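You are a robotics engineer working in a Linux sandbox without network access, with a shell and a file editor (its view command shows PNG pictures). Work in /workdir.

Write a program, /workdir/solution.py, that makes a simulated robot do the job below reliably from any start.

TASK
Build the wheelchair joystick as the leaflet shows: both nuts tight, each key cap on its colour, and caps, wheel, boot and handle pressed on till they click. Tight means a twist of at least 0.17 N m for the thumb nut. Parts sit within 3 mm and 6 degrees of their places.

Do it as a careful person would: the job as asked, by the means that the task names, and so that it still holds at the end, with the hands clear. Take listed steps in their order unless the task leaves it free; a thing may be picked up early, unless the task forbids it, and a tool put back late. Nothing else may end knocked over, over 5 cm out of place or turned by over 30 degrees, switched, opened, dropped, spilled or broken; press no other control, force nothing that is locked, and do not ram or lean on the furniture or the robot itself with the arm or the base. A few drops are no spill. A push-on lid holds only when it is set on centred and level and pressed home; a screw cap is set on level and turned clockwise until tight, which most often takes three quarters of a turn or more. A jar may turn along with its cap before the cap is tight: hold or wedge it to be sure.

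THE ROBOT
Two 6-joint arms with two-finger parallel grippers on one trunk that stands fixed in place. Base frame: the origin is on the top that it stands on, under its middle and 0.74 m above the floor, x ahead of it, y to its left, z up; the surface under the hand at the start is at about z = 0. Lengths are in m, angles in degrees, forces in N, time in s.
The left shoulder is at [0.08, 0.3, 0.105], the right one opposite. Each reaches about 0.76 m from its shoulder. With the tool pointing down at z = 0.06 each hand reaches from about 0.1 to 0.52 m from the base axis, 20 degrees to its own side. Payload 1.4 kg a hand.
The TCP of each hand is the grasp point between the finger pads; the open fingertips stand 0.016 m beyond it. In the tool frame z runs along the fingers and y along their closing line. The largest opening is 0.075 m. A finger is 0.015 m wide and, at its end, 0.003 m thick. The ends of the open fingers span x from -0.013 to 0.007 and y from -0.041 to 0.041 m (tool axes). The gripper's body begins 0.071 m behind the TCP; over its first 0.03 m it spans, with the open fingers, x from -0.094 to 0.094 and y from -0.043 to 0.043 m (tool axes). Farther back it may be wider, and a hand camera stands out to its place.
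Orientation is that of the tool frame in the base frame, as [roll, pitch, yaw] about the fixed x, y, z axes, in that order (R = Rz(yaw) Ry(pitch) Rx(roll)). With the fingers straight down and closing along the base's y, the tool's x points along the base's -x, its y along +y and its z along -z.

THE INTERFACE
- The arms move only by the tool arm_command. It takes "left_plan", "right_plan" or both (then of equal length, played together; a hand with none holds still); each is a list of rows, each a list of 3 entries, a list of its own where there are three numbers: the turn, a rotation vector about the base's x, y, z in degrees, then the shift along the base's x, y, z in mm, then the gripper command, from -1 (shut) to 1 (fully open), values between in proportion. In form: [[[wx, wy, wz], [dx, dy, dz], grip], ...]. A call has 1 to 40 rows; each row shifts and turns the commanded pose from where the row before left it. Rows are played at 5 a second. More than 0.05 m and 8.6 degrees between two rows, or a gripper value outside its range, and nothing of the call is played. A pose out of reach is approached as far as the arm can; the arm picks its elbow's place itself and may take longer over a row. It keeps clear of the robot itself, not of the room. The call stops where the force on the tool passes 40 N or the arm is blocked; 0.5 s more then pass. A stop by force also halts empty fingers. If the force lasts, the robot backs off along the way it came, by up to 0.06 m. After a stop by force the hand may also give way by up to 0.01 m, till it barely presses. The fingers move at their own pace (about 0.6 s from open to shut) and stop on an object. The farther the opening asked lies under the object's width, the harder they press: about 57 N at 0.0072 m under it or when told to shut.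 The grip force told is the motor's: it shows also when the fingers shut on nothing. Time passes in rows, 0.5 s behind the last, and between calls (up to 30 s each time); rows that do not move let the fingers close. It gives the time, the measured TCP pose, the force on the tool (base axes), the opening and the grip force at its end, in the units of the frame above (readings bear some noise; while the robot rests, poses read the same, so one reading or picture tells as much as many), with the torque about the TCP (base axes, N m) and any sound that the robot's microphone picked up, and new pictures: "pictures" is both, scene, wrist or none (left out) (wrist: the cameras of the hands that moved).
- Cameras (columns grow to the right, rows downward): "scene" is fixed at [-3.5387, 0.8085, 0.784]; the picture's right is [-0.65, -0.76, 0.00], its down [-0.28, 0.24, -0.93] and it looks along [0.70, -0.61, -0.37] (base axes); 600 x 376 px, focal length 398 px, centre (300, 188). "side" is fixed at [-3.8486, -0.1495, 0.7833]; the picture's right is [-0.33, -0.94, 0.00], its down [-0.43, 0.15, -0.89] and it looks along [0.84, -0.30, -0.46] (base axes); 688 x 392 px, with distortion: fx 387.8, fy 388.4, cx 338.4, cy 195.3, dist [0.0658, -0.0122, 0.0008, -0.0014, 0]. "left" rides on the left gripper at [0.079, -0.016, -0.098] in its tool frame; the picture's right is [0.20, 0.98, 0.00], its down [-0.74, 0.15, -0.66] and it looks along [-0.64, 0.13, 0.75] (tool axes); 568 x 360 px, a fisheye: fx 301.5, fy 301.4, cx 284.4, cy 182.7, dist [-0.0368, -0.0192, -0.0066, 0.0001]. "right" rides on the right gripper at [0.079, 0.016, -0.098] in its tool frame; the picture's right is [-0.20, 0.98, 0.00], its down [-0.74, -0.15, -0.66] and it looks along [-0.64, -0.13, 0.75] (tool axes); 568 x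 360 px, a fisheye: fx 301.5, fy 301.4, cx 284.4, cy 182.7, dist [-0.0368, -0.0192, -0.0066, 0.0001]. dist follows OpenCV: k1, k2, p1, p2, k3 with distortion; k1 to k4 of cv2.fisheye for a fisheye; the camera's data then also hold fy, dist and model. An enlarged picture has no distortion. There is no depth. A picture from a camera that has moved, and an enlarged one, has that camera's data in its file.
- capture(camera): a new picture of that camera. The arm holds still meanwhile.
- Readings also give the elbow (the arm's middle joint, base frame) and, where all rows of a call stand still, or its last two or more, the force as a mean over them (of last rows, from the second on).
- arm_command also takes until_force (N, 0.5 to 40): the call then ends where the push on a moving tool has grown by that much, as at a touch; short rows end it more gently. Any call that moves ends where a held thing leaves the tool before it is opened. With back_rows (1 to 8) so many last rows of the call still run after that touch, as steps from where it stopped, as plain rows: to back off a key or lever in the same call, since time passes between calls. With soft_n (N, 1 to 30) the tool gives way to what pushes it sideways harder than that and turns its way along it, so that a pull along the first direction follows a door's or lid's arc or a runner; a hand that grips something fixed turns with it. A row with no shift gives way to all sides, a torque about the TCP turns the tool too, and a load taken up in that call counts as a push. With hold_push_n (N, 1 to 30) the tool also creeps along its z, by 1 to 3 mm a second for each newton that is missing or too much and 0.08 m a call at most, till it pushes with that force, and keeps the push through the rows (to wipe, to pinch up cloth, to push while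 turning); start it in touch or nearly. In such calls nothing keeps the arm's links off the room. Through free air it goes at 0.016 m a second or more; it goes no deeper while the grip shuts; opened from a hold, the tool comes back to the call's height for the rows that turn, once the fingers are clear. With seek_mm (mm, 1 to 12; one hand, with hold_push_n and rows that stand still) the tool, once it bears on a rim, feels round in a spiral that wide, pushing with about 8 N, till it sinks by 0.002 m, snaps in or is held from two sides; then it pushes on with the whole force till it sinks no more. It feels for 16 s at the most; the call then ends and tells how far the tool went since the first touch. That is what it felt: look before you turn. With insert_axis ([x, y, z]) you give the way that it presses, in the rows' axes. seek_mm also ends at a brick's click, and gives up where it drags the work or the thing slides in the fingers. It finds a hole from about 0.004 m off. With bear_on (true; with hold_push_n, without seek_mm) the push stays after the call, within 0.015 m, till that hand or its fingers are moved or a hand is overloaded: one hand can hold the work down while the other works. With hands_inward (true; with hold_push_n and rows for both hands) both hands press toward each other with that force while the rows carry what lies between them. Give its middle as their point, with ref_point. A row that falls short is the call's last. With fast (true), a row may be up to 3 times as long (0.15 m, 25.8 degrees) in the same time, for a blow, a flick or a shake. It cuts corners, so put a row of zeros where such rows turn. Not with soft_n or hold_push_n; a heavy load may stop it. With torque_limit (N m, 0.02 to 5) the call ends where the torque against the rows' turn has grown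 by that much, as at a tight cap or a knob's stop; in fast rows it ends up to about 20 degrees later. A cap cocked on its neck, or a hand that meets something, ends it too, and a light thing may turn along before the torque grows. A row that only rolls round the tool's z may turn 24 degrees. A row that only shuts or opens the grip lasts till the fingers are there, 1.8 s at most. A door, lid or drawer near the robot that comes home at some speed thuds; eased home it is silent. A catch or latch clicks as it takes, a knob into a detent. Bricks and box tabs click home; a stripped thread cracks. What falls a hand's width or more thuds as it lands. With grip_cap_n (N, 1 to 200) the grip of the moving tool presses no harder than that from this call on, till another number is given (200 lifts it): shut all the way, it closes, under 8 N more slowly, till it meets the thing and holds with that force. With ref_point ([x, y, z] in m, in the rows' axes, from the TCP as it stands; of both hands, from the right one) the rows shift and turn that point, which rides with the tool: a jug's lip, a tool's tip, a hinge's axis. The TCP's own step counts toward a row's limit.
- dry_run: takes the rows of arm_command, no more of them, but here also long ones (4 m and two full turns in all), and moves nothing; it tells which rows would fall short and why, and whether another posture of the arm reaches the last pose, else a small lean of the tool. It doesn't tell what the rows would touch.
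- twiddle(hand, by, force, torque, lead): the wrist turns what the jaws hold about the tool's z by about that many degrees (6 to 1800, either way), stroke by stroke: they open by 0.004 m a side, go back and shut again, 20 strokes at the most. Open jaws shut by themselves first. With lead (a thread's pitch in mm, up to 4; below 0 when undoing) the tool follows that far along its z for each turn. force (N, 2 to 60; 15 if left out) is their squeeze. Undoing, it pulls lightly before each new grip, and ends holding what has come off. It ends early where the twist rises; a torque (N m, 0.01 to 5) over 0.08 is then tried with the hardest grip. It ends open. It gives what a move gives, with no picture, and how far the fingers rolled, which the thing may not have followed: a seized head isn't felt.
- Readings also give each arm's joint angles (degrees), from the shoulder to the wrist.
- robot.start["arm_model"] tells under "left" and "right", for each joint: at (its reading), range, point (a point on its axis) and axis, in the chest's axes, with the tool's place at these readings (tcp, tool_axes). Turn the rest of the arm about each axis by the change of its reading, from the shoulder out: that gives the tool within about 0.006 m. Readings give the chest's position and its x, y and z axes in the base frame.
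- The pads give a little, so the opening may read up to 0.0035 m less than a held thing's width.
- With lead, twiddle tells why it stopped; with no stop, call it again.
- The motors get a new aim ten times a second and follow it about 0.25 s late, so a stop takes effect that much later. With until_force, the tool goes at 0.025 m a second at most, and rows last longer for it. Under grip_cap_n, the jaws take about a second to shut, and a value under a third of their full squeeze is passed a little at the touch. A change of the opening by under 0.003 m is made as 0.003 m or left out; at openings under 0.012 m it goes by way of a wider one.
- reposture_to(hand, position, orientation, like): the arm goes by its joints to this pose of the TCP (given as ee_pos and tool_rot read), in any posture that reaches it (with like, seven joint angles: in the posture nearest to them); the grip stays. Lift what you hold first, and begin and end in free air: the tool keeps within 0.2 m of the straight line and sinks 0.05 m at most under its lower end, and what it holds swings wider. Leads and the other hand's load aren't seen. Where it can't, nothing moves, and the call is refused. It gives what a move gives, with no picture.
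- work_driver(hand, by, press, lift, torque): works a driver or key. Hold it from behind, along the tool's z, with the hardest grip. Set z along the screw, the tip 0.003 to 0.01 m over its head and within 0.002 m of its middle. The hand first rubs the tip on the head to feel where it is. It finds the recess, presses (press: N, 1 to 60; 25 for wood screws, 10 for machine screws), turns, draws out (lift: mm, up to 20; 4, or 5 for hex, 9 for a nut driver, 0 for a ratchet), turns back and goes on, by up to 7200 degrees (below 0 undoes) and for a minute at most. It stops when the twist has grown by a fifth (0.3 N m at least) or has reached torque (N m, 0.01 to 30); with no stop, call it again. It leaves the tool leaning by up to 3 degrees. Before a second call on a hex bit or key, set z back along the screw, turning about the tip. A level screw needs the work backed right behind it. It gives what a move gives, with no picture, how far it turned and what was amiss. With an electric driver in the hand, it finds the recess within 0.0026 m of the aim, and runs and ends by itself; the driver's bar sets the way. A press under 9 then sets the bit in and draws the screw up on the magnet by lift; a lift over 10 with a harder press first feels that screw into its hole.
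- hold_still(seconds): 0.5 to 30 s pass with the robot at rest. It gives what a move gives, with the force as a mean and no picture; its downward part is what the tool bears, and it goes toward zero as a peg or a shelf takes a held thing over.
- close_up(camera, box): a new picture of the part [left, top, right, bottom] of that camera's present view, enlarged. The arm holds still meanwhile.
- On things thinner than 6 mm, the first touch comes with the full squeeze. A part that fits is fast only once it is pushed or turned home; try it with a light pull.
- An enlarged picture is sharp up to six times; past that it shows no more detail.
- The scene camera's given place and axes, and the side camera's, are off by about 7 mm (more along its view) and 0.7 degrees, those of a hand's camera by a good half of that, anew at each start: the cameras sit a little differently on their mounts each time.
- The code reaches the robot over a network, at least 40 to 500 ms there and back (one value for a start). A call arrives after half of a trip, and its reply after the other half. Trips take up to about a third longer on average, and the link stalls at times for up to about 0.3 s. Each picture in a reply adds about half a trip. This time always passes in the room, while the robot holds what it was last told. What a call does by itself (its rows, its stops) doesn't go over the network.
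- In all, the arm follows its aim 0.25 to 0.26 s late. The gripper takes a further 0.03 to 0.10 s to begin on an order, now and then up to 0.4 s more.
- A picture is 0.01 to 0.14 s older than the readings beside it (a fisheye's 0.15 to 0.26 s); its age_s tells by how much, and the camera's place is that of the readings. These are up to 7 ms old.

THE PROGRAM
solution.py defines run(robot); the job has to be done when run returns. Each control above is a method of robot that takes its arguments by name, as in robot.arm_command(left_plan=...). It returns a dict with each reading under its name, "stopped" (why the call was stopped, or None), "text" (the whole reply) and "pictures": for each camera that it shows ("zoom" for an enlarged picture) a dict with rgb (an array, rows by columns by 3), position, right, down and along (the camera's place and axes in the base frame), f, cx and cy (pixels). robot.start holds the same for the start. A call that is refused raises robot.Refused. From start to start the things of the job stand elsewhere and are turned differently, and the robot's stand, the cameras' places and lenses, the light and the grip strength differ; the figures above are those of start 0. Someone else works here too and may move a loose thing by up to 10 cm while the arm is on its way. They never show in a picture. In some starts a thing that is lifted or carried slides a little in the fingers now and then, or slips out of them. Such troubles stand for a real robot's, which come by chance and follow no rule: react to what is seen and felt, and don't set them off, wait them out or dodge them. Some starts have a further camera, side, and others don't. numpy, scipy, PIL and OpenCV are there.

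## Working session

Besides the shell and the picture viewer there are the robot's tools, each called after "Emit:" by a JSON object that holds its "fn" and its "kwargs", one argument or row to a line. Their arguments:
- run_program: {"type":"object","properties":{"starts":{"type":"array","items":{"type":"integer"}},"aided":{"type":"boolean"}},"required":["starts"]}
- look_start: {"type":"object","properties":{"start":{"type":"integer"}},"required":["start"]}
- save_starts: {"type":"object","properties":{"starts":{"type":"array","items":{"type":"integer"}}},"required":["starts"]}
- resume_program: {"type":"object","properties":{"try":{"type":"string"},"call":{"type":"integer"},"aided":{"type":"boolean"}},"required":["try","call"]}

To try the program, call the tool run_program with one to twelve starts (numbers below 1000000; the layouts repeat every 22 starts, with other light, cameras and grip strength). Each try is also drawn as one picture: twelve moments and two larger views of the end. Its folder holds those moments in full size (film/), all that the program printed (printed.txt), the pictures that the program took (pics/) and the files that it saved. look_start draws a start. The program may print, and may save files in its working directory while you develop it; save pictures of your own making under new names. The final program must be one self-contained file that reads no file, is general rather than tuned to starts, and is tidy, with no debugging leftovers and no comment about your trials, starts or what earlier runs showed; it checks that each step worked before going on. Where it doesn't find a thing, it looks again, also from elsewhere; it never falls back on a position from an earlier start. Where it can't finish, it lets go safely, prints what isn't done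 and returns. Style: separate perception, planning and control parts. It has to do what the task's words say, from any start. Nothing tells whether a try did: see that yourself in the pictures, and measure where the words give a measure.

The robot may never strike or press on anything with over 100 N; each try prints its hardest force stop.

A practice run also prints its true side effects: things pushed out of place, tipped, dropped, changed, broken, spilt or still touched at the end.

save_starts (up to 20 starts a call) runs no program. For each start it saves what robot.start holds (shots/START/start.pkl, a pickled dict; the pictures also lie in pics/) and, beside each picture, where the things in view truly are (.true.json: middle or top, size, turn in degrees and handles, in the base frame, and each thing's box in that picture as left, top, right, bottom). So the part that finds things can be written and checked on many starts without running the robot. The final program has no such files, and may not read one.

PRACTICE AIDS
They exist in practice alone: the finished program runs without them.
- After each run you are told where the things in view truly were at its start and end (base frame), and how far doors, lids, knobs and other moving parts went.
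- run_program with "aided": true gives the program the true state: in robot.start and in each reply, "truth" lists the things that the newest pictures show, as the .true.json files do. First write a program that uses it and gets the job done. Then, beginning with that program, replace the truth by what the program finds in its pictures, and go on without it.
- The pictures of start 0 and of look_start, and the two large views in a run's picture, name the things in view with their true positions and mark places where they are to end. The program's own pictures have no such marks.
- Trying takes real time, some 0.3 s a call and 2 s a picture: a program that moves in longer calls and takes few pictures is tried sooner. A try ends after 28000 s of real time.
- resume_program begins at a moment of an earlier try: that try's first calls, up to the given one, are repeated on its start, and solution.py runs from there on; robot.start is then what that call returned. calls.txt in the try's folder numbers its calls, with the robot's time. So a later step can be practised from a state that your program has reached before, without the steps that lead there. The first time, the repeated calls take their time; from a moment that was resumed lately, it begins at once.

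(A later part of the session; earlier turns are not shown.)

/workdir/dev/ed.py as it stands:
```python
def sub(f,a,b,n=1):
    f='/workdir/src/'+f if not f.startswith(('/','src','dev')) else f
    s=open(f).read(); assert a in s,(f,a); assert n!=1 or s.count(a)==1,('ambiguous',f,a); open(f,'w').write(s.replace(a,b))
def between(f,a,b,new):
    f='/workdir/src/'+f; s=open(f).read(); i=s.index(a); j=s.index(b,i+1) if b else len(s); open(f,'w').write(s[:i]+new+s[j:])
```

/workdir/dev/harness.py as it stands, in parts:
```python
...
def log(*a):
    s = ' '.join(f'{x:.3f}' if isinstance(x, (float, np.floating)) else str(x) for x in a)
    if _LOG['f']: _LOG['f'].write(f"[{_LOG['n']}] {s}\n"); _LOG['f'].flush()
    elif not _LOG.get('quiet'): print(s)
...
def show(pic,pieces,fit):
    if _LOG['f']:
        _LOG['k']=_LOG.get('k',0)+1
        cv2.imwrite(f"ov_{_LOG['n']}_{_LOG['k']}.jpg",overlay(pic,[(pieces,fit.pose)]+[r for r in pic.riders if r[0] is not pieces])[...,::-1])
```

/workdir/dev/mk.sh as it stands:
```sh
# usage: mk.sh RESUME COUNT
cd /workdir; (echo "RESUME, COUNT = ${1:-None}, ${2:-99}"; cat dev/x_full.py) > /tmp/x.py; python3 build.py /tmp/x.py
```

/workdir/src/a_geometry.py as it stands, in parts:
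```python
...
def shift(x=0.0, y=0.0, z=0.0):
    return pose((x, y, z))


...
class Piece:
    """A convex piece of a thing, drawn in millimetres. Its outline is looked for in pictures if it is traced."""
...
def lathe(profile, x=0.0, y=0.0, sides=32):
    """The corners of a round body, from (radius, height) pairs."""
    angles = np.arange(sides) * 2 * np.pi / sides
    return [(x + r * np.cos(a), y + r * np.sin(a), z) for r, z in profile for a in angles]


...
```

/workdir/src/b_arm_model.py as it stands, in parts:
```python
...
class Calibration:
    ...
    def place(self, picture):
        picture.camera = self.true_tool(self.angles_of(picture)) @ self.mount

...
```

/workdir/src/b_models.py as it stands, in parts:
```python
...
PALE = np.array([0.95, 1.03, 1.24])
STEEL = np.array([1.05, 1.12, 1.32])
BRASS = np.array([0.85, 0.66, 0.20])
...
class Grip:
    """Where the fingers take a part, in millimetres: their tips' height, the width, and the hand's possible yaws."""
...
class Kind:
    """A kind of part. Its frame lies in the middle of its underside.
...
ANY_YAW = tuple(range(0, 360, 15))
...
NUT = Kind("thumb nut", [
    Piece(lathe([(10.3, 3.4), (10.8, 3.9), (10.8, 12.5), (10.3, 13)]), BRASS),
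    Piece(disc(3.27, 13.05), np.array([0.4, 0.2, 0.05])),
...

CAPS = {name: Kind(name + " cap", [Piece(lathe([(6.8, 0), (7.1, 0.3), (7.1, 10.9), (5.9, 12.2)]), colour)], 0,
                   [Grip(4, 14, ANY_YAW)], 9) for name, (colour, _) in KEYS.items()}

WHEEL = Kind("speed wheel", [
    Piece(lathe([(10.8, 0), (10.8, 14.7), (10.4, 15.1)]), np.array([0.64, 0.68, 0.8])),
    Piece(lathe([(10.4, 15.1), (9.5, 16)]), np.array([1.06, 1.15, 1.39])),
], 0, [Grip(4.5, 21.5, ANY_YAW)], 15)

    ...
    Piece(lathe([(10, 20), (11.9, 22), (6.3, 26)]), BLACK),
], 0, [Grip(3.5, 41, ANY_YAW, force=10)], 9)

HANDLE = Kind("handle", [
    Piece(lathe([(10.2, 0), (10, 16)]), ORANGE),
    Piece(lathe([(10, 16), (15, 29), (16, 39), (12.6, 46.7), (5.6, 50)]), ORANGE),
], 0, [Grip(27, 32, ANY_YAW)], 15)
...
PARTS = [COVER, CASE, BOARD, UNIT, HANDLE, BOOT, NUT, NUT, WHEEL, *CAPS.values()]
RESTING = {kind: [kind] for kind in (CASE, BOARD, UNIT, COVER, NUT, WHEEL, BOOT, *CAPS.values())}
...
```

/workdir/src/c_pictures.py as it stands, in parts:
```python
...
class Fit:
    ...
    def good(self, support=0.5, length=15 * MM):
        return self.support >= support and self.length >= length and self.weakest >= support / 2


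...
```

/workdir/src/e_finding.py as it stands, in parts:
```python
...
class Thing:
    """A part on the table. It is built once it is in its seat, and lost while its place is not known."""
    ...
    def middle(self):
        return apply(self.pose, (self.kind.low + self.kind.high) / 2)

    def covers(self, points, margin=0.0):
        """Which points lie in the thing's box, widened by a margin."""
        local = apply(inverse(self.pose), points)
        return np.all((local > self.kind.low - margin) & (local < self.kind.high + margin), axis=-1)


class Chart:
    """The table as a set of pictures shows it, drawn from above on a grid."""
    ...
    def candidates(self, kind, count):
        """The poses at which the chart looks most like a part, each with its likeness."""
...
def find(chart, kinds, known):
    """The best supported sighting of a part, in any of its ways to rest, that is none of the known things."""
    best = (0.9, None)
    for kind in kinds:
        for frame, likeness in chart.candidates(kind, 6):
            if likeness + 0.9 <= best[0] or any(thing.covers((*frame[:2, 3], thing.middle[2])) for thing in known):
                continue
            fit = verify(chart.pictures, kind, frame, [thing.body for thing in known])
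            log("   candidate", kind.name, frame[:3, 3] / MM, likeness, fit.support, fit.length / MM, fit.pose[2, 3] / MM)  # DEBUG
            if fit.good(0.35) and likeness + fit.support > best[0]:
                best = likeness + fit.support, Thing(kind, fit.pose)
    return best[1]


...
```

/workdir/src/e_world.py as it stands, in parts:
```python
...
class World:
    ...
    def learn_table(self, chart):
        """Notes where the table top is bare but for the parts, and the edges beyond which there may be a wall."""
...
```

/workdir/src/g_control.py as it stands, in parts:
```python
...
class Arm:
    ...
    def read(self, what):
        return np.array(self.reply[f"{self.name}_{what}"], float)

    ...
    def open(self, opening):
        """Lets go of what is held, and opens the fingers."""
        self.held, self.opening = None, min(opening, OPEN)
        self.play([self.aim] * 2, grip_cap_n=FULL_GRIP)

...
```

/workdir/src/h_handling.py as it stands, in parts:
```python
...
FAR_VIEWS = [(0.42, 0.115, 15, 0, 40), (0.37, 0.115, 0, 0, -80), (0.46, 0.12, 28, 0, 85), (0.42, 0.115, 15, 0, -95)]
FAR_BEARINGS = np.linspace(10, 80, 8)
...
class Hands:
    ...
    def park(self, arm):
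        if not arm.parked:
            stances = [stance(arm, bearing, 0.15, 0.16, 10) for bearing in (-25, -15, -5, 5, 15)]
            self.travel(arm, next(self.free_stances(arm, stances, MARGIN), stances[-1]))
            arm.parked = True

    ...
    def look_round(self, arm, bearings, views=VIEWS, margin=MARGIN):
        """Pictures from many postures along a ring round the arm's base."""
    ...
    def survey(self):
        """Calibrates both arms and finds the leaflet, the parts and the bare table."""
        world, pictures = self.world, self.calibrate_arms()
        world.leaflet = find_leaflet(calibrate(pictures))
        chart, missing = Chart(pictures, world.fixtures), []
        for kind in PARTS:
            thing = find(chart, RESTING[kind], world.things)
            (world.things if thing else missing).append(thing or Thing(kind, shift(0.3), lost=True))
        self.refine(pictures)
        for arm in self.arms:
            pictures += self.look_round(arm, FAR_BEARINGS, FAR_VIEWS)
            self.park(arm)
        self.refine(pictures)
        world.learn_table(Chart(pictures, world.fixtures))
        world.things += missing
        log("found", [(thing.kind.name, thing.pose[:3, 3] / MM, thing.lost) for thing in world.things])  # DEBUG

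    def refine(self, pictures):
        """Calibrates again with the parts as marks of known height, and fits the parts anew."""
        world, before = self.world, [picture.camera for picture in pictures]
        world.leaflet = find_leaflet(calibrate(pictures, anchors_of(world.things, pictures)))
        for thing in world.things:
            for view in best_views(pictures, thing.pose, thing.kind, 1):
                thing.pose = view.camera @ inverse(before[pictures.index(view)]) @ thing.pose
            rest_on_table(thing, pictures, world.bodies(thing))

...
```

```bash
cd /workdir; cat src/i_job.py; cat dev/x_full.py dev/harness.py dev/env.py
```

```text
# ======================================================================================================================
# The job
# ======================================================================================================================

TRIES = 6
PROBES = np.array([(0, 0), (1.3, 0), (-1.3, 0), (0, 1.3), (0, -1.3), (2.6, 0), (-2.6, 0)]) * MM
PRESSES = (12, 20, 27, 33)
PITCH, SWING = 1 * MM, 100
RUNNING_PUSH, TIGHTENING_PUSH = 12, 17
SNUG_TWIST, LEAST_TWIST, FULL_TWIST = 0.15, 0.24, 0.30


class Job(Hands):
    """The steps of the leaflet. The right hand does them; the left one brings what lies on its side."""

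    def __init__(self, robot):
        super().__init__(robot)
        self.seated, self.done = {}, []

    def persist(self, step):
        for attempt in range(TRIES):
            try:
                self.recover(look=attempt > 0)
                self.place_case()
                self.do(step)
                return
            except Setback as setback:
                print(f"Setback with the {step.kind.name}: {setback}.")
                log("SETBACK", setback)  # DEBUG
        raise Setback(f"the {step.kind.name} could not be fitted")

    def place_case(self):
        """Sees to it that the case stands where the right arm can do every step."""
        world, case = self.world, self.world.part(CASE)
        allows = functools.partial(bench_allows, world, self.right)
        for _ in range(8):
            if allows(case.pose):
                return
            if not (self.carry(case, CASE, benches(world, self.right), allows)
                    or not grasps_for(world, case, [self.right], (0,))
                    and self.carry(case, CASE, spots(world, self.right, case, CASE))):
                self.make_room(case)
        raise Setback("the case cannot be brought to a place to build at")

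    def fetch(self, step):
        """Gets a step's part into the right hand, in a grasp with which it can be seated."""
        world, arm, kind = self.world, self.right, step.kind
        for _ in range(6):
            things = [thing for thing in world.loose if thing.kind.upright is kind]
            direct = [(cost, grasp, thing) for thing in things if thing.kind is kind
                      for cost, grasp in grasps_for(world, thing, [arm], (0,), seating_yaws(step))[:4]]
            for _, grasp, thing in sorted(direct, key=lambda entry: entry[0]):
                if self.can_take(thing, grasp):
                    self.take(thing, grasp)
                    arm.hold = aligned(arm.hold, step)
                    return thing
            thing = min(things, key=lambda thing: polar(arm, thing.pose)[1])
            allows = functools.partial(can_seat_from, world, arm, thing, step)
            if not self.carry(thing, kind, spots(world, arm, thing, kind), allows):
                self.make_room(thing)
        raise Setback(f"the {kind.name} cannot be brought within reach")

    def do(self, step):
        log("STEP", step.kind.name)  # DEBUG
        arm, thing = self.right, self.seated.get(step)
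        if thing is None or not thing.built:
            thing = self.seated[step] = self.fetch(step)
            self.seat(step)
        elif step.fastening:
            self.take_in_seat(step)
        if step.fastening:
            (self.screw if step.fastening == "screw" else self.press)(step)
        if arm.held:
            arm.open(max(arm.width, step.kind.grips[0].width) + 10 * MM)
            arm.lift(step.kind.high[2] - step.kind.grips[0].tips[2] + 14 * MM)
        self.confirm(step)

    def seat(self, step):
        """Lines the held part up with its seat by sight, and lowers it there."""
        world, arm, host = self.world, self.right, self.world.part(step.host)
        seat = step.seat

        def over(height, x=0.0, y=0.0):
            return levelled(host.pose @ seat) @ shift(x, y, height) @ inverse(arm.hold)

        self.travel(arm, over(step.clear + 6 * MM, y=-step.aside))
        self.check_hold(arm)
        picture = arm.snap()
        self.look_at(arm, host, picture)
        if step.spigot:
            owner, pieces = step.spigot
            seat = inverse(host.pose) @ find_spigot(arm.snap(apply(host.pose @ seat, pieces[0].points)), pieces,
                                                    host.pose @ seat, world.bodies(world.part(owner), arm.held))
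        arm.settle(over(step.clear + 5 * MM), 1.5 * MM, 2.5 * MM)
        arm.settle(over(step.mouth + 4 * MM), 1.0 * MM, 2 * MM)
        if not step.kind.long:
            picture = arm.snap()
            self.check_hold(arm, picture)
            self.look_at(arm, host, picture)
        for probe in PROBES @ about("z", step.yaw)[:2, :2].T:
            arm.settle(over(step.mouth + 3 * MM, *probe), 0.45 * MM, 2 * MM)
            if self.sink(step, (host.pose @ seat)[2, 3]):
                arm.held.pose, arm.held.built = levelled(host.pose @ seat) @ shift(z=step.rest), True
                return
            arm.slide(shift(z=over(step.mouth + 4 * MM)[2, 3] - arm.aimed[2, 3]) @ arm.aimed)
        arm.slide(shift(z=step.clear - step.mouth + 3 * MM) @ arm.aimed)
        raise Setback(f"the {step.kind.name} does not go into its seat")

    def sink(self, step, level):
        """Lowers the held part straight down by stages, with a light push where it sticks. Tells whether it got there."""
        arm = self.right
        stages = np.linspace(step.mouth + 3 * MM, step.rest - 0.5 * MM, 2 + int((step.mouth - step.rest) / (7 * MM)))
        for height in level + stages[1:]:
            arm.slide(shift(z=height - arm.load[2, 3]) @ arm.aimed, 0.15)
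            log("   sunk to", (arm.load[2, 3] - level) / MM, "of", (height - level) / MM)  # DEBUG
            if arm.load[2, 3] > height + 1.5 * MM or height == level + stages[-1]:
                posture = arm.aim_angles
                arm.push(posture, 4)
                arm.push(posture, 0)
                log("   felt", (arm.load[2, 3] - level) / MM)  # DEBUG
            if arm.load[2, 3] > height + 2.2 * MM:
                return False
        return True

    def look_at_seated(self, step, spread):
        """Measures the host and the part in its seat. Tells how far the part is from where it belongs."""
        arm, host, thing = self.right, self.world.part(step.host), self.seated[step]
        picture = arm.snap()
        if not thing.kind.long:
            self.look_at(arm, host, picture)
        fit = refit(picture, thing.kind, thing.pose, self.world.bodies(thing), spread)
        log("   seated", thing.kind.name, step_between(host.pose @ step.seat, fit.pose) / U, fit.support, fit.weakest); show(picture, thing.kind.pieces, fit)  # DEBUG
        if not fit.good(0.4):
            thing.lose(thing.pose)
            raise Setback(f"the {thing.kind.name} is not in its seat")
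        return fit.pose

    def seat_grasp(self, step, yaw):
        grip = copy.copy(step.kind.grips[0])
        grip.force = FULL_GRIP
        return Grasp(self.right, step.kind, grip, yaw, 0, 11 * MM)

    def take_in_seat(self, step):
        """Grips anew a part that is in its seat but not yet fast."""
        thing, grasp = self.seated[step], self.seat_grasp(step, step.yaw)
        self.approach(thing, grasp)
        thing.pose = self.look_at_seated(step, (0.2, 0.2, 0.01, 1, 1, 1))
        self.descend(thing, grasp)
        self.close_on(thing, grasp)

    def press(self, step):
        """Pushes the held part down, harder by stages, till it clicks."""
        arm = self.right
        arm.shut()
        posture, arm.sounds = arm.angles, ""
        for force in PRESSES:
            if arm.push(posture, force) or "snap" in arm.sounds:
                break
        arm.push(posture, 0)
        if "snap" not in arm.sounds:
            raise Setback(f"the {step.kind.name} did not click")

    def screw(self, step):
        """Runs the held nut down stroke by stroke till it is snug, then tightens it."""
        arm, nut, snug = self.right, self.seated[step], False
        for _ in range(22):
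            if snug and self.tighten():
                return
            snug = not snug and self.stroke(step)
            grasp = self.seat_grasp(step, 30 if snug else SWING)
            arm.open(grasp.opening)
            arm.follow(turning(arm, arm.aimed, nut.pose[:3, 3], self.hand_yaw(nut) - grasp.yaw))
            nut.pose = levelled(self.look_at_seated(step, (0.2, 0.2, 0.01, 1.5, 1.5, 0.1)))
            self.close_on(nut, grasp)
        raise Setback("the nut does not get tight")

    def hand_yaw(self, thing):
        return yaw_of(inverse(thing.pose) @ self.right.tool @ DOWN)

    def stroke(self, step):
        """Turns the nut as far as the wrist goes, pressing down to keep the case still. Tells whether it got snug."""
        arm, nut = self.right, self.seated[step]
        start = self.hand_yaw(nut)
        path = turning(arm, arm.tool, arm.load[:3, 3], start + SWING, PITCH * (start + SWING) / 360)
        arm.push(path[0], RUNNING_PUSH, 1)
        snug = arm.twist(path[1:], SNUG_TWIST)
        arm.ease(path)
        height = nut.pose[2, 3] - (self.world.part(step.host).pose @ step.seat)[2, 3]
        nut.pose = shift(z=-min(PITCH * (start - self.hand_yaw(nut)) / 360, height)) @ nut.pose
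        log("   stroke", start, self.hand_yaw(nut), "height", height / MM, snug)  # DEBUG
        return bool(snug)

    def tighten(self):
        """Turns the nut by small steps under a firm push while reading the twist. Tells whether it got tight."""
        arm, twists = self.right, [0.0, 0.0]
        path = turning(arm, arm.tool, arm.load[:3, 3], 50, step=4)
        for angles in path:
            stopped = arm.push(angles, TIGHTENING_PUSH, 3)
            twists.append(float(arm.read("wrist_torque")[2]))
            if stopped or twists[-1] >= FULL_TWIST or LEAST_TWIST <= twists[-1] < twists[-3] + 0.015:
                break
        arm.ease(path)
        log("   twists", np.array(twists[2:]))  # DEBUG
        return min(twists[-2:]) >= LEAST_TWIST or twists[-1] >= FULL_TWIST

    def confirm(self, step):
        """Checks in a picture that the part sits in its place."""
        host, thing = self.world.part(step.host), self.seated[step]
        thing.pose = host.pose @ step.seat @ pose(rotation=(inverse(host.pose) @ thing.pose)[:3, :3])
        found = self.look_at_seated(step, (0.5, 0.5, 2, 2, 2, 0.3 if step.fastening else 1.5))
        if np.linalg.norm(found[:3, 3] - thing.pose[:3, 3]) > 2.8 * MM:
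            raise Setback(f"the {thing.kind.name} is not quite home")

    def leave(self):
        """Puts down anything that is still held and takes both hands clear."""
        for thing in self.world.things:
            thing.lost = False
        parking = (functools.partial(self.park, arm) for arm in self.arms)
        for action in (self.back_off, functools.partial(self.recover, look=False), *parking):
            with contextlib.suppress(Setback):
                action()


def run(robot):
    job, left = Job(robot), list(STEPS)
    try:
        job.survey()
        while left:
            job.persist(left[0])
            left.pop(0)
    except (Setback, robot.Refused) as trouble:
        print(f"Stopped: {trouble}. Not done: {', '.join(step.kind.name for step in left)}.")
    job.leave()
    if not left:
        print("The joystick is built.")
def rel(job):
    """true poses of the parts in the true case frame"""
    T = job.right.robot.truth
    if not T.get('joystick case'): return
    c, yaw, tilt = T['joystick case'][0]
    log('   REL', [(n, apply(inverse(flat_pose(c[0], c[1], yaw)), e[0]).round(1).tolist(), round(wrap(e[1] - yaw), 1), e[2]) for n, l in T.items() for e in l if np.linalg.norm(e[0][:2] - c[:2]) < 95 and n != 'joystick case'])
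def run(robot):
    if RESUME:
        job = resume(robot, RESUME)
    else:
        job = Job(Recorder(robot))
    left = STEPS[len(job.done):][:COUNT]
    try:
        if not RESUME:
            job.survey(); dump_state(job)
        while left:
            job.persist(left[0]); job.done.append(left.pop(0).kind.name); rel(job)
            seated, job.seated = job.seated, {}
            job.seated_list = [seated.get(step) for step in STEPS]; dump_state(job); job.seated = seated
    except (Setback, robot.Refused) as trouble:
        print(f"Stopped: {trouble}. Not done: {', '.join(step.kind.name for step in left)}.")
        log(traceback.format_exc())
    except Exception:
        print(traceback.format_exc()[-600:]); log(traceback.format_exc()); return
    job.leave()
    print('calls', _LOG['n'], 'clock', job.right.reply['clock'], 'cpu', round(time.process_time()))
# ---- development harness (not in the final file)
import os, pickle, time, traceback, glob, json
cv2.setNumThreads(1)
np.set_printoptions(precision=2, suppress=True, linewidth=250)
U = np.repeat([DEG, MM], 3)
_LOG = {'f': None, 'n': 0}
def log(*a):
    s = ' '.join(f'{x:.3f}' if isinstance(x, (float, np.floating)) else str(x) for x in a)
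    if _LOG['f']: _LOG['f'].write(f"[{_LOG['n']}] {s}\n"); _LOG['f'].flush()
    elif not _LOG.get('quiet'): print(s)
def note(arm):
    r = arm.reply
    extra = {k: v for k, v in r.items() if not k.startswith(('left_', 'right_', 'chest', 'left j', 'right j')) and k not in ('head pan, tilt', 'text', 'pictures', 'truth', 'clock', 'stopped', 'arm_model')}
    return f"t={r['clock']} z={arm.tool[2,3]/MM:.1f} lag={step_between(arm.aim, arm.told)/U} F={arm.read('force')} Tz={arm.read('wrist_torque')} w={arm.width/MM:.0f} gf={arm.read('grasp_force')} stop={r['stopped']} {extra or ''}"
class Recorder:
    def __init__(s, robot, first=0):
        s.robot, s.start, s.Refused = robot, robot.start, robot.Refused
        s.f = open('calls.pkl', 'wb'); _LOG['f'] = open('log.txt', 'w'); _LOG['n'] = first; s.truth = {}
        pickle.dump(('start', {}, robot.start), s.f); s.last = robot.start
    def watch(s, r):
        used = set()
        gap = lambda t: min([np.linalg.norm(e[0] - np.array(t['centre']) / MM) for e in s.truth.get(t['name'], [])], default=0)
        for t in sorted(r.get('truth', []), key=gap) if isinstance(r, dict) else []:
            if 'ball' in t['name']: continue
            c = np.array(t['centre']) / MM; same = s.truth.setdefault(t['name'], [])
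            many = 3 if 'cap' in t['name'] else 2 if 'nut' in t['name'] else 1
            near = min((e for e in same if id(e) not in used), key=lambda e: np.linalg.norm(e[0] - c), default=None)
            if near is None or (len(same) < many and np.linalg.norm(near[0] - c) > 10): same.append([c, t['yaw'], t['tilt']]); used.add(id(same[-1])); continue
            used.add(id(near))
            if np.linalg.norm(near[0] - c) > 0.7 or abs(near[2] - t['tilt']) > 1.5 or abs(wrap(near[1] - t['yaw'])) > 1.5:
                log('      TRUTH', t['name'], c, 'yaw', t['yaw'], 'tilt', t['tilt'], 'moved', c - near[0]); near[:] = c, t['yaw'], t['tilt']
    def __getattr__(s, name):
        def call(**k):
            _LOG['n'] += 1
            r = getattr(s.robot, name)(**k); s.last = r
            pickle.dump((name, k, r), s.f); s.f.flush()
            s.watch(r)
            return r
        return call
class Replay:
    class Refused(Exception): pass
    def __init__(s, folder):
        s.f = open(folder + '/calls.pkl', 'rb'); s.start = pickle.load(s.f)[2]
    def __getattr__(s, name):
        def call(**k):
            n, _, r = pickle.load(s.f); _LOG['n'] += 1; s.last = r
            if n != name: raise EOFError(f'replay diverged at {_LOG["n"]}: {n} vs {name}')
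            return r
        return call
def calls(folder):
    f = open(folder + '/calls.pkl', 'rb')
    while True:
        try: yield pickle.load(f)
        except EOFError: return
ALLKINDS = lambda: {v.name: v for v in list(globals().values()) + list(CAPS.values()) + [k for v in globals().values() if isinstance(v, dict) for l in v.values() if isinstance(l, (list, tuple)) for k in l] if isinstance(v, Kind)}
class _P(pickle.Pickler):
    def persistent_id(s, o):
        if isinstance(o, Kind): return ('kind', o.name)
        if isinstance(o, (Recorder, Replay)): return ('robot', 0)
        if isinstance(o, type) and globals().get(o.__name__) is o: return ('class', o.__name__)
        if isinstance(o, dict) and 'pictures' in o and o['pictures']: return ('reply', {k: v for k, v in o.items() if k != 'pictures'})
def dump_state(job, name=None):
    name = name or f"state_{_LOG['n']}.pkl"
    with open(name, 'wb') as f: _P(f).dump(job)
    log('STATE', name)
def load_state(path, robot):
    class L(pickle.Unpickler):
        def persistent_load(s, i): return {'kind': lambda: ALLKINDS()[i[1]], 'robot': lambda: robot, 'class': lambda: globals()[i[1]], 'reply': lambda: i[1]}[i[0]]()
    return L(open(path, 'rb')).load()
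def resume(robot, path):
    return load_state('/workdir/runs/' + path, Recorder(robot, int(path.split('_')[-1][:-4])))
def truth(job, *names):
    r = job.right.robot.last
    return [(t['name'], t['centre'], t['yaw'], t['tilt'], t['foot_top_z']) for t in r.get('truth', []) if not names or any(n in t['name'] for n in names)]
def overlay(pic,scene,gain=1.6,up=1,all_=False):
    im=(255*(pic.rgb/255.)**(1/gain)).astype('uint8'); im=cv2.resize(im,None,fx=up,fy=up,interpolation=cv2.INTER_CUBIC)
    for k,(pieces,fr) in enumerate(scene):
        if all_:
            for pc in pieces:
                a,b=pc.outline(apply(inverse(fr),pic.camera[:3,3]))
                for p,q in zip(a,b):
                    uv=(pic.pixels(apply(fr,np.linspace(p,q,6)))+.5)*up-.5; cv2.polylines(im,[np.int32(np.clip(uv,-3e3,3e3)*16)],False,(255,0,255),1,cv2.LINE_AA,4)
        else:
            P=visible_outline(pic,pieces,fr,scene[:k]+scene[k+1:])[0]
            if len(P):
                for u in (pic.pixels(P)+.5)*up-.5: cv2.circle(im,tuple(np.int32(u*16)),12,[(255,0,255),(0,255,255),(255,255,0),(0,255,0)][k%4],-1,cv2.LINE_AA,4)
    return im

def show(pic,pieces,fit):
    if _LOG['f']:
        _LOG['k']=_LOG.get('k',0)+1
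        cv2.imwrite(f"ov_{_LOG['n']}_{_LOG['k']}.jpg",overlay(pic,[(pieces,fit.pose)]+[r for r in pic.riders if r[0] is not pieces])[...,::-1])
import os
os.environ['OMP_NUM_THREADS']=os.environ['OPENBLAS_NUM_THREADS']='1'
import glob,pickle,sys,time,json
for _f in sorted(glob.glob('/workdir/src/*.py')): exec(compile(open(_f).read(),_f,'exec'))
exec(open('/workdir/dev/harness.py').read())
exec(open('/workdir/dev/mont.py').read().split('if __name__')[0]); exec(open('/workdir/dev/plot.py').read())
np.set_printoptions(precision=2,suppress=True,linewidth=200)
def toolpose(r,h): return pose(r[h+'_ee_pos'],Rotation.from_euler('xyz',r[h+'_tool_rot'],degrees=True).as_matrix())
def rectify(pic,frame,xr,yr,ppm=6,grid=10,gain=1.8):
    xs=np.arange(xr[0],xr[1],1/ppm); ys=np.arange(yr[1],yr[0],-1/ppm); X,Y=np.meshgrid(xs,ys)
    uv=pic.pixels(apply(frame,np.c_[X.ravel(),Y.ravel(),0*X.ravel()]*MM)).reshape(*X.shape,2).astype('float32')
    im=cv2.remap(pic.rgb,uv,None,cv2.INTER_CUBIC); im=(255*(im/255.)**(1/gain)).astype('uint8'); o=im.copy()
    for x in np.arange(np.ceil(xr[0]/grid)*grid,xr[1],grid):
        u=int(round((x-xr[0])*ppm)); cv2.line(o,(u,0),(u,9999),(0,255,255),1); cv2.putText(im,f'{x:.0f}',(u+1,10),0,0.33,(255,255,0))
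    for y in np.arange(np.ceil(yr[0]/grid)*grid,yr[1],grid):
        u=int(round((yr[1]-y)*ppm)); cv2.line(o,(0,u),(9999,u),(0,255,255),1); cv2.putText(im,f'{y:.0f}',(0,u-1),0,0.33,(255,255,0))
    return cv2.addWeighted(im,0.75,o,0.25,0)
def states(folder): return sorted(glob.glob(folder+'/state_*.pkl'),key=lambda p:int(p.split('_')[-1][:-4]))
def state_before(folder,n): return load_state([p for p in states(folder) if int(p.split('_')[-1][:-4])<=n][-1],None)
def pics_at(folder,ns,job=None):
    """pictures of the given calls, placed with the run's calibration"""
    out={}; first=int(open(folder+'/log.txt').readline().split(']')[0][1:]); first=0 if first<5 else first
    for n,(name,k,r) in enumerate(calls(folder),first):
        if n in ns:
            job=job or state_before(folder,max(ns)); arm=getattr(job,k['camera']); p=Picture(list(r['pictures'].values())[0])
            arm.reply=dict(last); arm.reply.update(r)
            p.calibration,p.opening,p.told_tool=arm.calibration,arm.width,arm.told; arm.calibration.place(p); weigh_light(p); p.truth=r.get('truth'); out[n]=p
        if name in('arm_command','start'): last={a:b for a,b in r.items() if a!='pictures'}
        if n>=max(ns): break
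    return out
def looks(folder,pattern):
    import re
    return [int(m[1]) for l in open(folder+'/log.txt') for m in [re.match(r'\[(\d+)\]\s+'+pattern,l)] if m]
```

```bash
cd /workdir; cat dev/ed.py; cat > /tmp/e.py <<'EOF'
exec(open('/workdir/dev/ed.py').read())
M='src/b_models.py'
sub(M,"lathe([(10.3, 3.4), (10.8, 3.9), (10.8, 12.5), (10.3, 13)])","lathe([(10.4, 3.4), (10.9, 3.9), (10.9, 12.5), (10.4, 13)])")
sub(M,"lathe([(6.8, 0), (7.1, 0.3), (7.1, 10.9), (5.9, 12.2)])","lathe([(6.7, 0), (7, 0.3), (7, 10.7), (5.8, 12)])")
sub(M,'''WHEEL = Kind("speed wheel", [
    Piece(lathe([(10.8, 0), (10.8, 14.7), (10.4, 15.1)]), np.array([0.64, 0.68, 0.8])),
    Piece(lathe([(10.4, 15.1), (9.5, 16)]), np.array([1.06, 1.15, 1.39])),
], 0, [Grip(4.5, 21.5, ANY_YAW)], 15)''','''WHEEL = Kind("speed wheel", [Piece(lathe([(10.85, 0), (10.85, 15), (9.85, 16)]), PEARL)], 0,
             [Grip(4.5, 21.5, ANY_YAW)], 15)''')
sub(M,"STEEL = np","PEARL = np.array([0.90, 0.96, 1.15])\nSTEEL = np")
sub(M,"[Grip(3.5, 41, ANY_YAW, force=10)]","[Grip(3.5, 42.5, ANY_YAW, force=10)]")
sub(M,"lathe([(10.2, 0), (10, 16)])","lathe([(10.3, 0), (10.1, 16)])")
sub(M,"lathe([(10, 16), (15, 29), (16, 39), (12.6, 46.7), (5.6, 50)])","lathe([(10.1, 16), (15.2, 29), (16.2, 39), (12.7, 47), (5.6, 50.4)])")
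F='src/e_finding.py'
sub(F,'''    best = (0.9, None)
    for kind in kinds:
        for frame, likeness in chart.candidates(kind, 6):
            if likeness + 0.9 <= best[0] or any(thing.covers((*frame[:2, 3], thing.middle[2])) for thing in known):
                continue
''','''    def taken(place):
        return any(thing.covers((*place[:2, 3], thing.middle[2])) for thing in known)

    best = (0.9, None)
    for kind in kinds:
        for frame, likeness in chart.candidates(kind, 6):
            if likeness + 0.9 <= best[0] or taken(frame):
                continue
''')
sub(F,"if fit.good(0.35) and likeness + fit.support > best[0]:","if fit.good(0.35) and likeness + fit.support > best[0] and not taken(fit.pose):")
H='src/h_handling.py'
between(H,'''        chart, missing = Chart(pictures, world.fixtures), []''','''        log("found"''','''        missing = self.find_parts(PARTS, pictures)
        self.refine(pictures)
        for arm in self.arms:
            pictures += self.look_round(arm, FAR_BEARINGS, FAR_VIEWS)
            self.park(arm)
        self.refine(pictures)
        missing = self.find_parts(missing, pictures)
        world.learn_table(Chart(pictures, world.fixtures))
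        world.things += [Thing(kind, shift(0.3), lost=True) for kind in missing]
''')
sub(H,'''    def refine(self, pictures):''','''    def find_parts(self, kinds, pictures):
        """Notes the parts that the pictures show. Gives the kinds that they do not."""
        world, missing = self.world, []
        chart = Chart(pictures, world.fixtures)
        for kind in kinds:
            thing = find(chart, RESTING[kind], world.things)
            if thing:
                world.things.append(thing)
            else:
                missing.append(kind)
        return missing

    def refine(self, pictures):''')
EOF
python3 /tmp/e.py; sed -n 72,100p src/h_handling.py; cat dev/t_sv.py; cat dev/lay.py; ls runs | tail -30
```

```text
def sub(f,a,b,n=1):
    f='/workdir/src/'+f if not f.startswith(('/','src','dev')) else f
    s=open(f).read(); assert a in s,(f,a); assert n!=1 or s.count(a)==1,('ambiguous',f,a); open(f,'w').write(s.replace(a,b))
def between(f,a,b,new):
    f='/workdir/src/'+f; s=open(f).read(); i=s.index(a); j=s.index(b,i+1) if b else len(s); open(f,'w').write(s[:i]+new+s[j:])
            self.park(arm)
        return pictures

    def survey(self):
        """Calibrates both arms and finds the leaflet, the parts and the bare table."""
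        world, pictures = self.world, self.calibrate_arms()
        world.leaflet = find_leaflet(calibrate(pictures))
        chart, missing = Chart(pictures, world.fixtures), []
        for kind in PARTS:
            thing = find(chart, RESTING[kind], world.things)
            (world.things if thing else missing).append(thing or Thing(kind, shift(0.3), lost=True))
        self.refine(pictures)
        for arm in self.arms:
            pictures += self.look_round(arm, FAR_BEARINGS, FAR_VIEWS)
            self.park(arm)
        self.refine(pictures)
        world.learn_table(Chart(pictures, world.fixtures))
        world.things += missing
        log("found", [(thing.kind.name, thing.pose[:3, 3] / MM, thing.lost) for thing in world.things])  # DEBUG

    def refine(self, pictures):
        """Calibrates again with the parts as marks of known height, and fits the parts anew."""
        world, before = self.world, [picture.camera for picture in pictures]
        world.leaflet = find_leaflet(calibrate(pictures, anchors_of(world.things, pictures)))
        for thing in world.things:
            for view in best_views(pictures, thing.pose, thing.kind, 1):
                thing.pose = view.camera @ inverse(before[pictures.index(view)]) @ thing.pose
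            rest_on_table(thing, pictures, world.bodies(thing))

exec(open('/workdir/dev/env.py').read())
NAMES={'case':'joystick case','cover':'joystick cover','handle':'stick handle'}
def alltruth(d,upto=10**9):
    T={}
    for i,(n,k,r) in enumerate(calls(d)):
        if i>upto: break
        for t in r.get('truth',[]):
            l=T.setdefault(t['name'],[])
            if not any(np.linalg.norm(np.subtract(e['centre'],t['centre']))<0.01 for e in l): l.append(t)
    return T
def tname(k): n=k.upright.name; return 'key cap' if 'cap' in n else NAMES.get(n,n)
def compare(job,T):
    A=[];B=[];N=[]
    for t in job.world.things:
        if t.lost: print('   LOST',t.kind.name); continue
        p=t.pose[:2,3] if t.kind is not CASE else apply(t.pose,(-0.0059,0,0))[:2]
        e=min(T[tname(t.kind)],key=lambda e:np.linalg.norm(np.array(e['centre'][:2])-p)); A.append(p);B.append(e['centre'][:2]);N.append(t.kind.name)
    A,B=np.array(A),np.array(B); a,b=A-A.mean(0),B-B.mean(0); th=np.arctan2(np.sum(a[:,0]*b[:,1]-a[:,1]*b[:,0]),np.sum(a*b)); R=turn((0,0,th))[:2,:2]
    res=b-a@R.T; sc=np.sum(b*(a@R.T))/np.sum(a*a)
    return th/DEG,(B-A).mean(0)/MM,sc,np.linalg.norm(res,axis=1)/MM
if __name__=='__main__':
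  for d in sorted(glob.glob(f'runs/{sys.argv[1]}_*')):
    f=sorted(glob.glob(d+'/state_*.pkl'),key=lambda f:int(f.split('_')[-1][:-4]))[0]; job=load_state(f,None)
    print(d[9:],'th %.2f'%compare(job,T:=alltruth(d,int(f.split('_')[-1][:-4])))[0],'scale %.4f'%compare(job,T)[2],compare(job,T)[3].round(1))
    for a in job.arms:
        c=a.calibration
        print('   ',a.name[0],'off',c.values[:6]/DEG,'sag',((c.SAG+c.values[6:12])/DEG)[1:5],'foot',c.values[12:]/U)
def layout(s):
    out=[]
    for f in sorted(glob.glob(f'/workdir/shots/{s}/pics/*.true.json')):
        for o in json.load(open(f))['things']:
            if not any(o['name']==q['name'] and o['centre']==q['centre'] for q in out): out.append(o)
    return out
def leafpiece(): return [Piece([(s,y,z) for s in (-210,210) for y,z in ((-96.5,0),(38.5,265),(96.5,0))],PALE)]
027_start12
027_start14
027_start15
027_start16
027_start18
027_start2
027_start3
027_start4
027_start6
028_start18
029_start12
029_start3
029_start4
029_start6
030_start0
030_start1
030_start12
030_start15
030_start3
030_start4
030_start6
030_start9
031_start0
031_start1
031_start12
031_start15
031_start3
031_start4
031_start6
031_start9Traceback (most recent call last):
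  File "/tmp/e.py", line 31, in <module>
    between(H,'''        chart, missing = Chart(pictures, world.fixtures), []''','''        log("found"''','''        missing = self.find_parts(PARTS, pictures)
    ~~~~~~~^^^^^^^^^^^^^^^^^^^^^^^^^^^^^^^^^^^^^^^^^^^^^^^^^^^^^^^^^^^^^^^^^^^^^^^^^^^^^^^^^^^^^^^^^^^^^^^^^^^^^^^^^^^^^^^^^^^^^^^^^^^^^^^^^^^^^^^^^^^^^^^^^^^^^
            self.refine(pictures)
            ^^^^^^^^^^^^^^^^^^^^^
    ...<6 lines>...
            world.things += [Thing(kind, shift(0.3), lost=True) for kind in missing]
            ^^^^^^^^^^^^^^^^^^^^^^^^^^^^^^^^^^^^^^^^^^^^^^^^^^^^^^^^^^^^^^^^^^^^^^^^
    ''')
    ^^^^
  File "<string>", line 5, in between
FileNotFoundError: [Errno 2] No such file or directory: '/workdir/src/src/h_handling.py'
```

```bash
cd /workdir; cat > dev/ed.py <<'EOF'
def _path(f): return f if f.startswith(('/','src','dev')) else '/workdir/src/'+f
def sub(f,a,b,n=1):
    f=_path(f); s=open(f).read(); assert a in s,(f,a); assert n!=1 or s.count(a)==1,('ambiguous',f,a); open(f,'w').write(s.replace(a,b))
def between(f,a,b,new):
    f=_path(f); s=open(f).read(); i=s.index(a); j=s.index(b,i+1) if b else len(s); open(f,'w').write(s[:i]+new+s[j:])
EOF
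python3 - <<'EOF'
s=open('/tmp/e.py').read()
i=s.index("H='src/h_handling.py'")
exec("exec(open('/workdir/dev/ed.py').read())\n"+s[i:])
EOF
sed -n 75,105p src/h_handling.py; sh dev/mk.sh None 0; df -h /workdir | tail -1; du -sh runs
```

```text
    def survey(self):
        """Calibrates both arms and finds the leaflet, the parts and the bare table."""
        world, pictures = self.world, self.calibrate_arms()
        world.leaflet = find_leaflet(calibrate(pictures))
        missing = self.find_parts(PARTS, pictures)
        self.refine(pictures)
        for arm in self.arms:
            pictures += self.look_round(arm, FAR_BEARINGS, FAR_VIEWS)
            self.park(arm)
        self.refine(pictures)
        missing = self.find_parts(missing, pictures)
        world.learn_table(Chart(pictures, world.fixtures))
        world.things += [Thing(kind, shift(0.3), lost=True) for kind in missing]
        log("found", [(thing.kind.name, thing.pose[:3, 3] / MM, thing.lost) for thing in world.things])  # DEBUG

    def find_parts(self, kinds, pictures):
        """Notes the parts that the pictures show. Gives the kinds that they do not."""
        world, missing = self.world, []
        chart = Chart(pictures, world.fixtures)
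        for kind in kinds:
            thing = find(chart, RESTING[kind], world.things)
            if thing:
                world.things.append(thing)
            else:
                missing.append(kind)
        return missing

    def refine(self, pictures):
        """Calibrates again with the parts as marks of known height, and fits the parts anew."""
        world, before = self.world, [picture.camera for picture in pictures]
        world.leaflet = find_leaflet(calibrate(pictures, anchors_of(world.things, pictures)))
/dev/vda        252G  5.7G   76G   7% /
4.1G	runs
```

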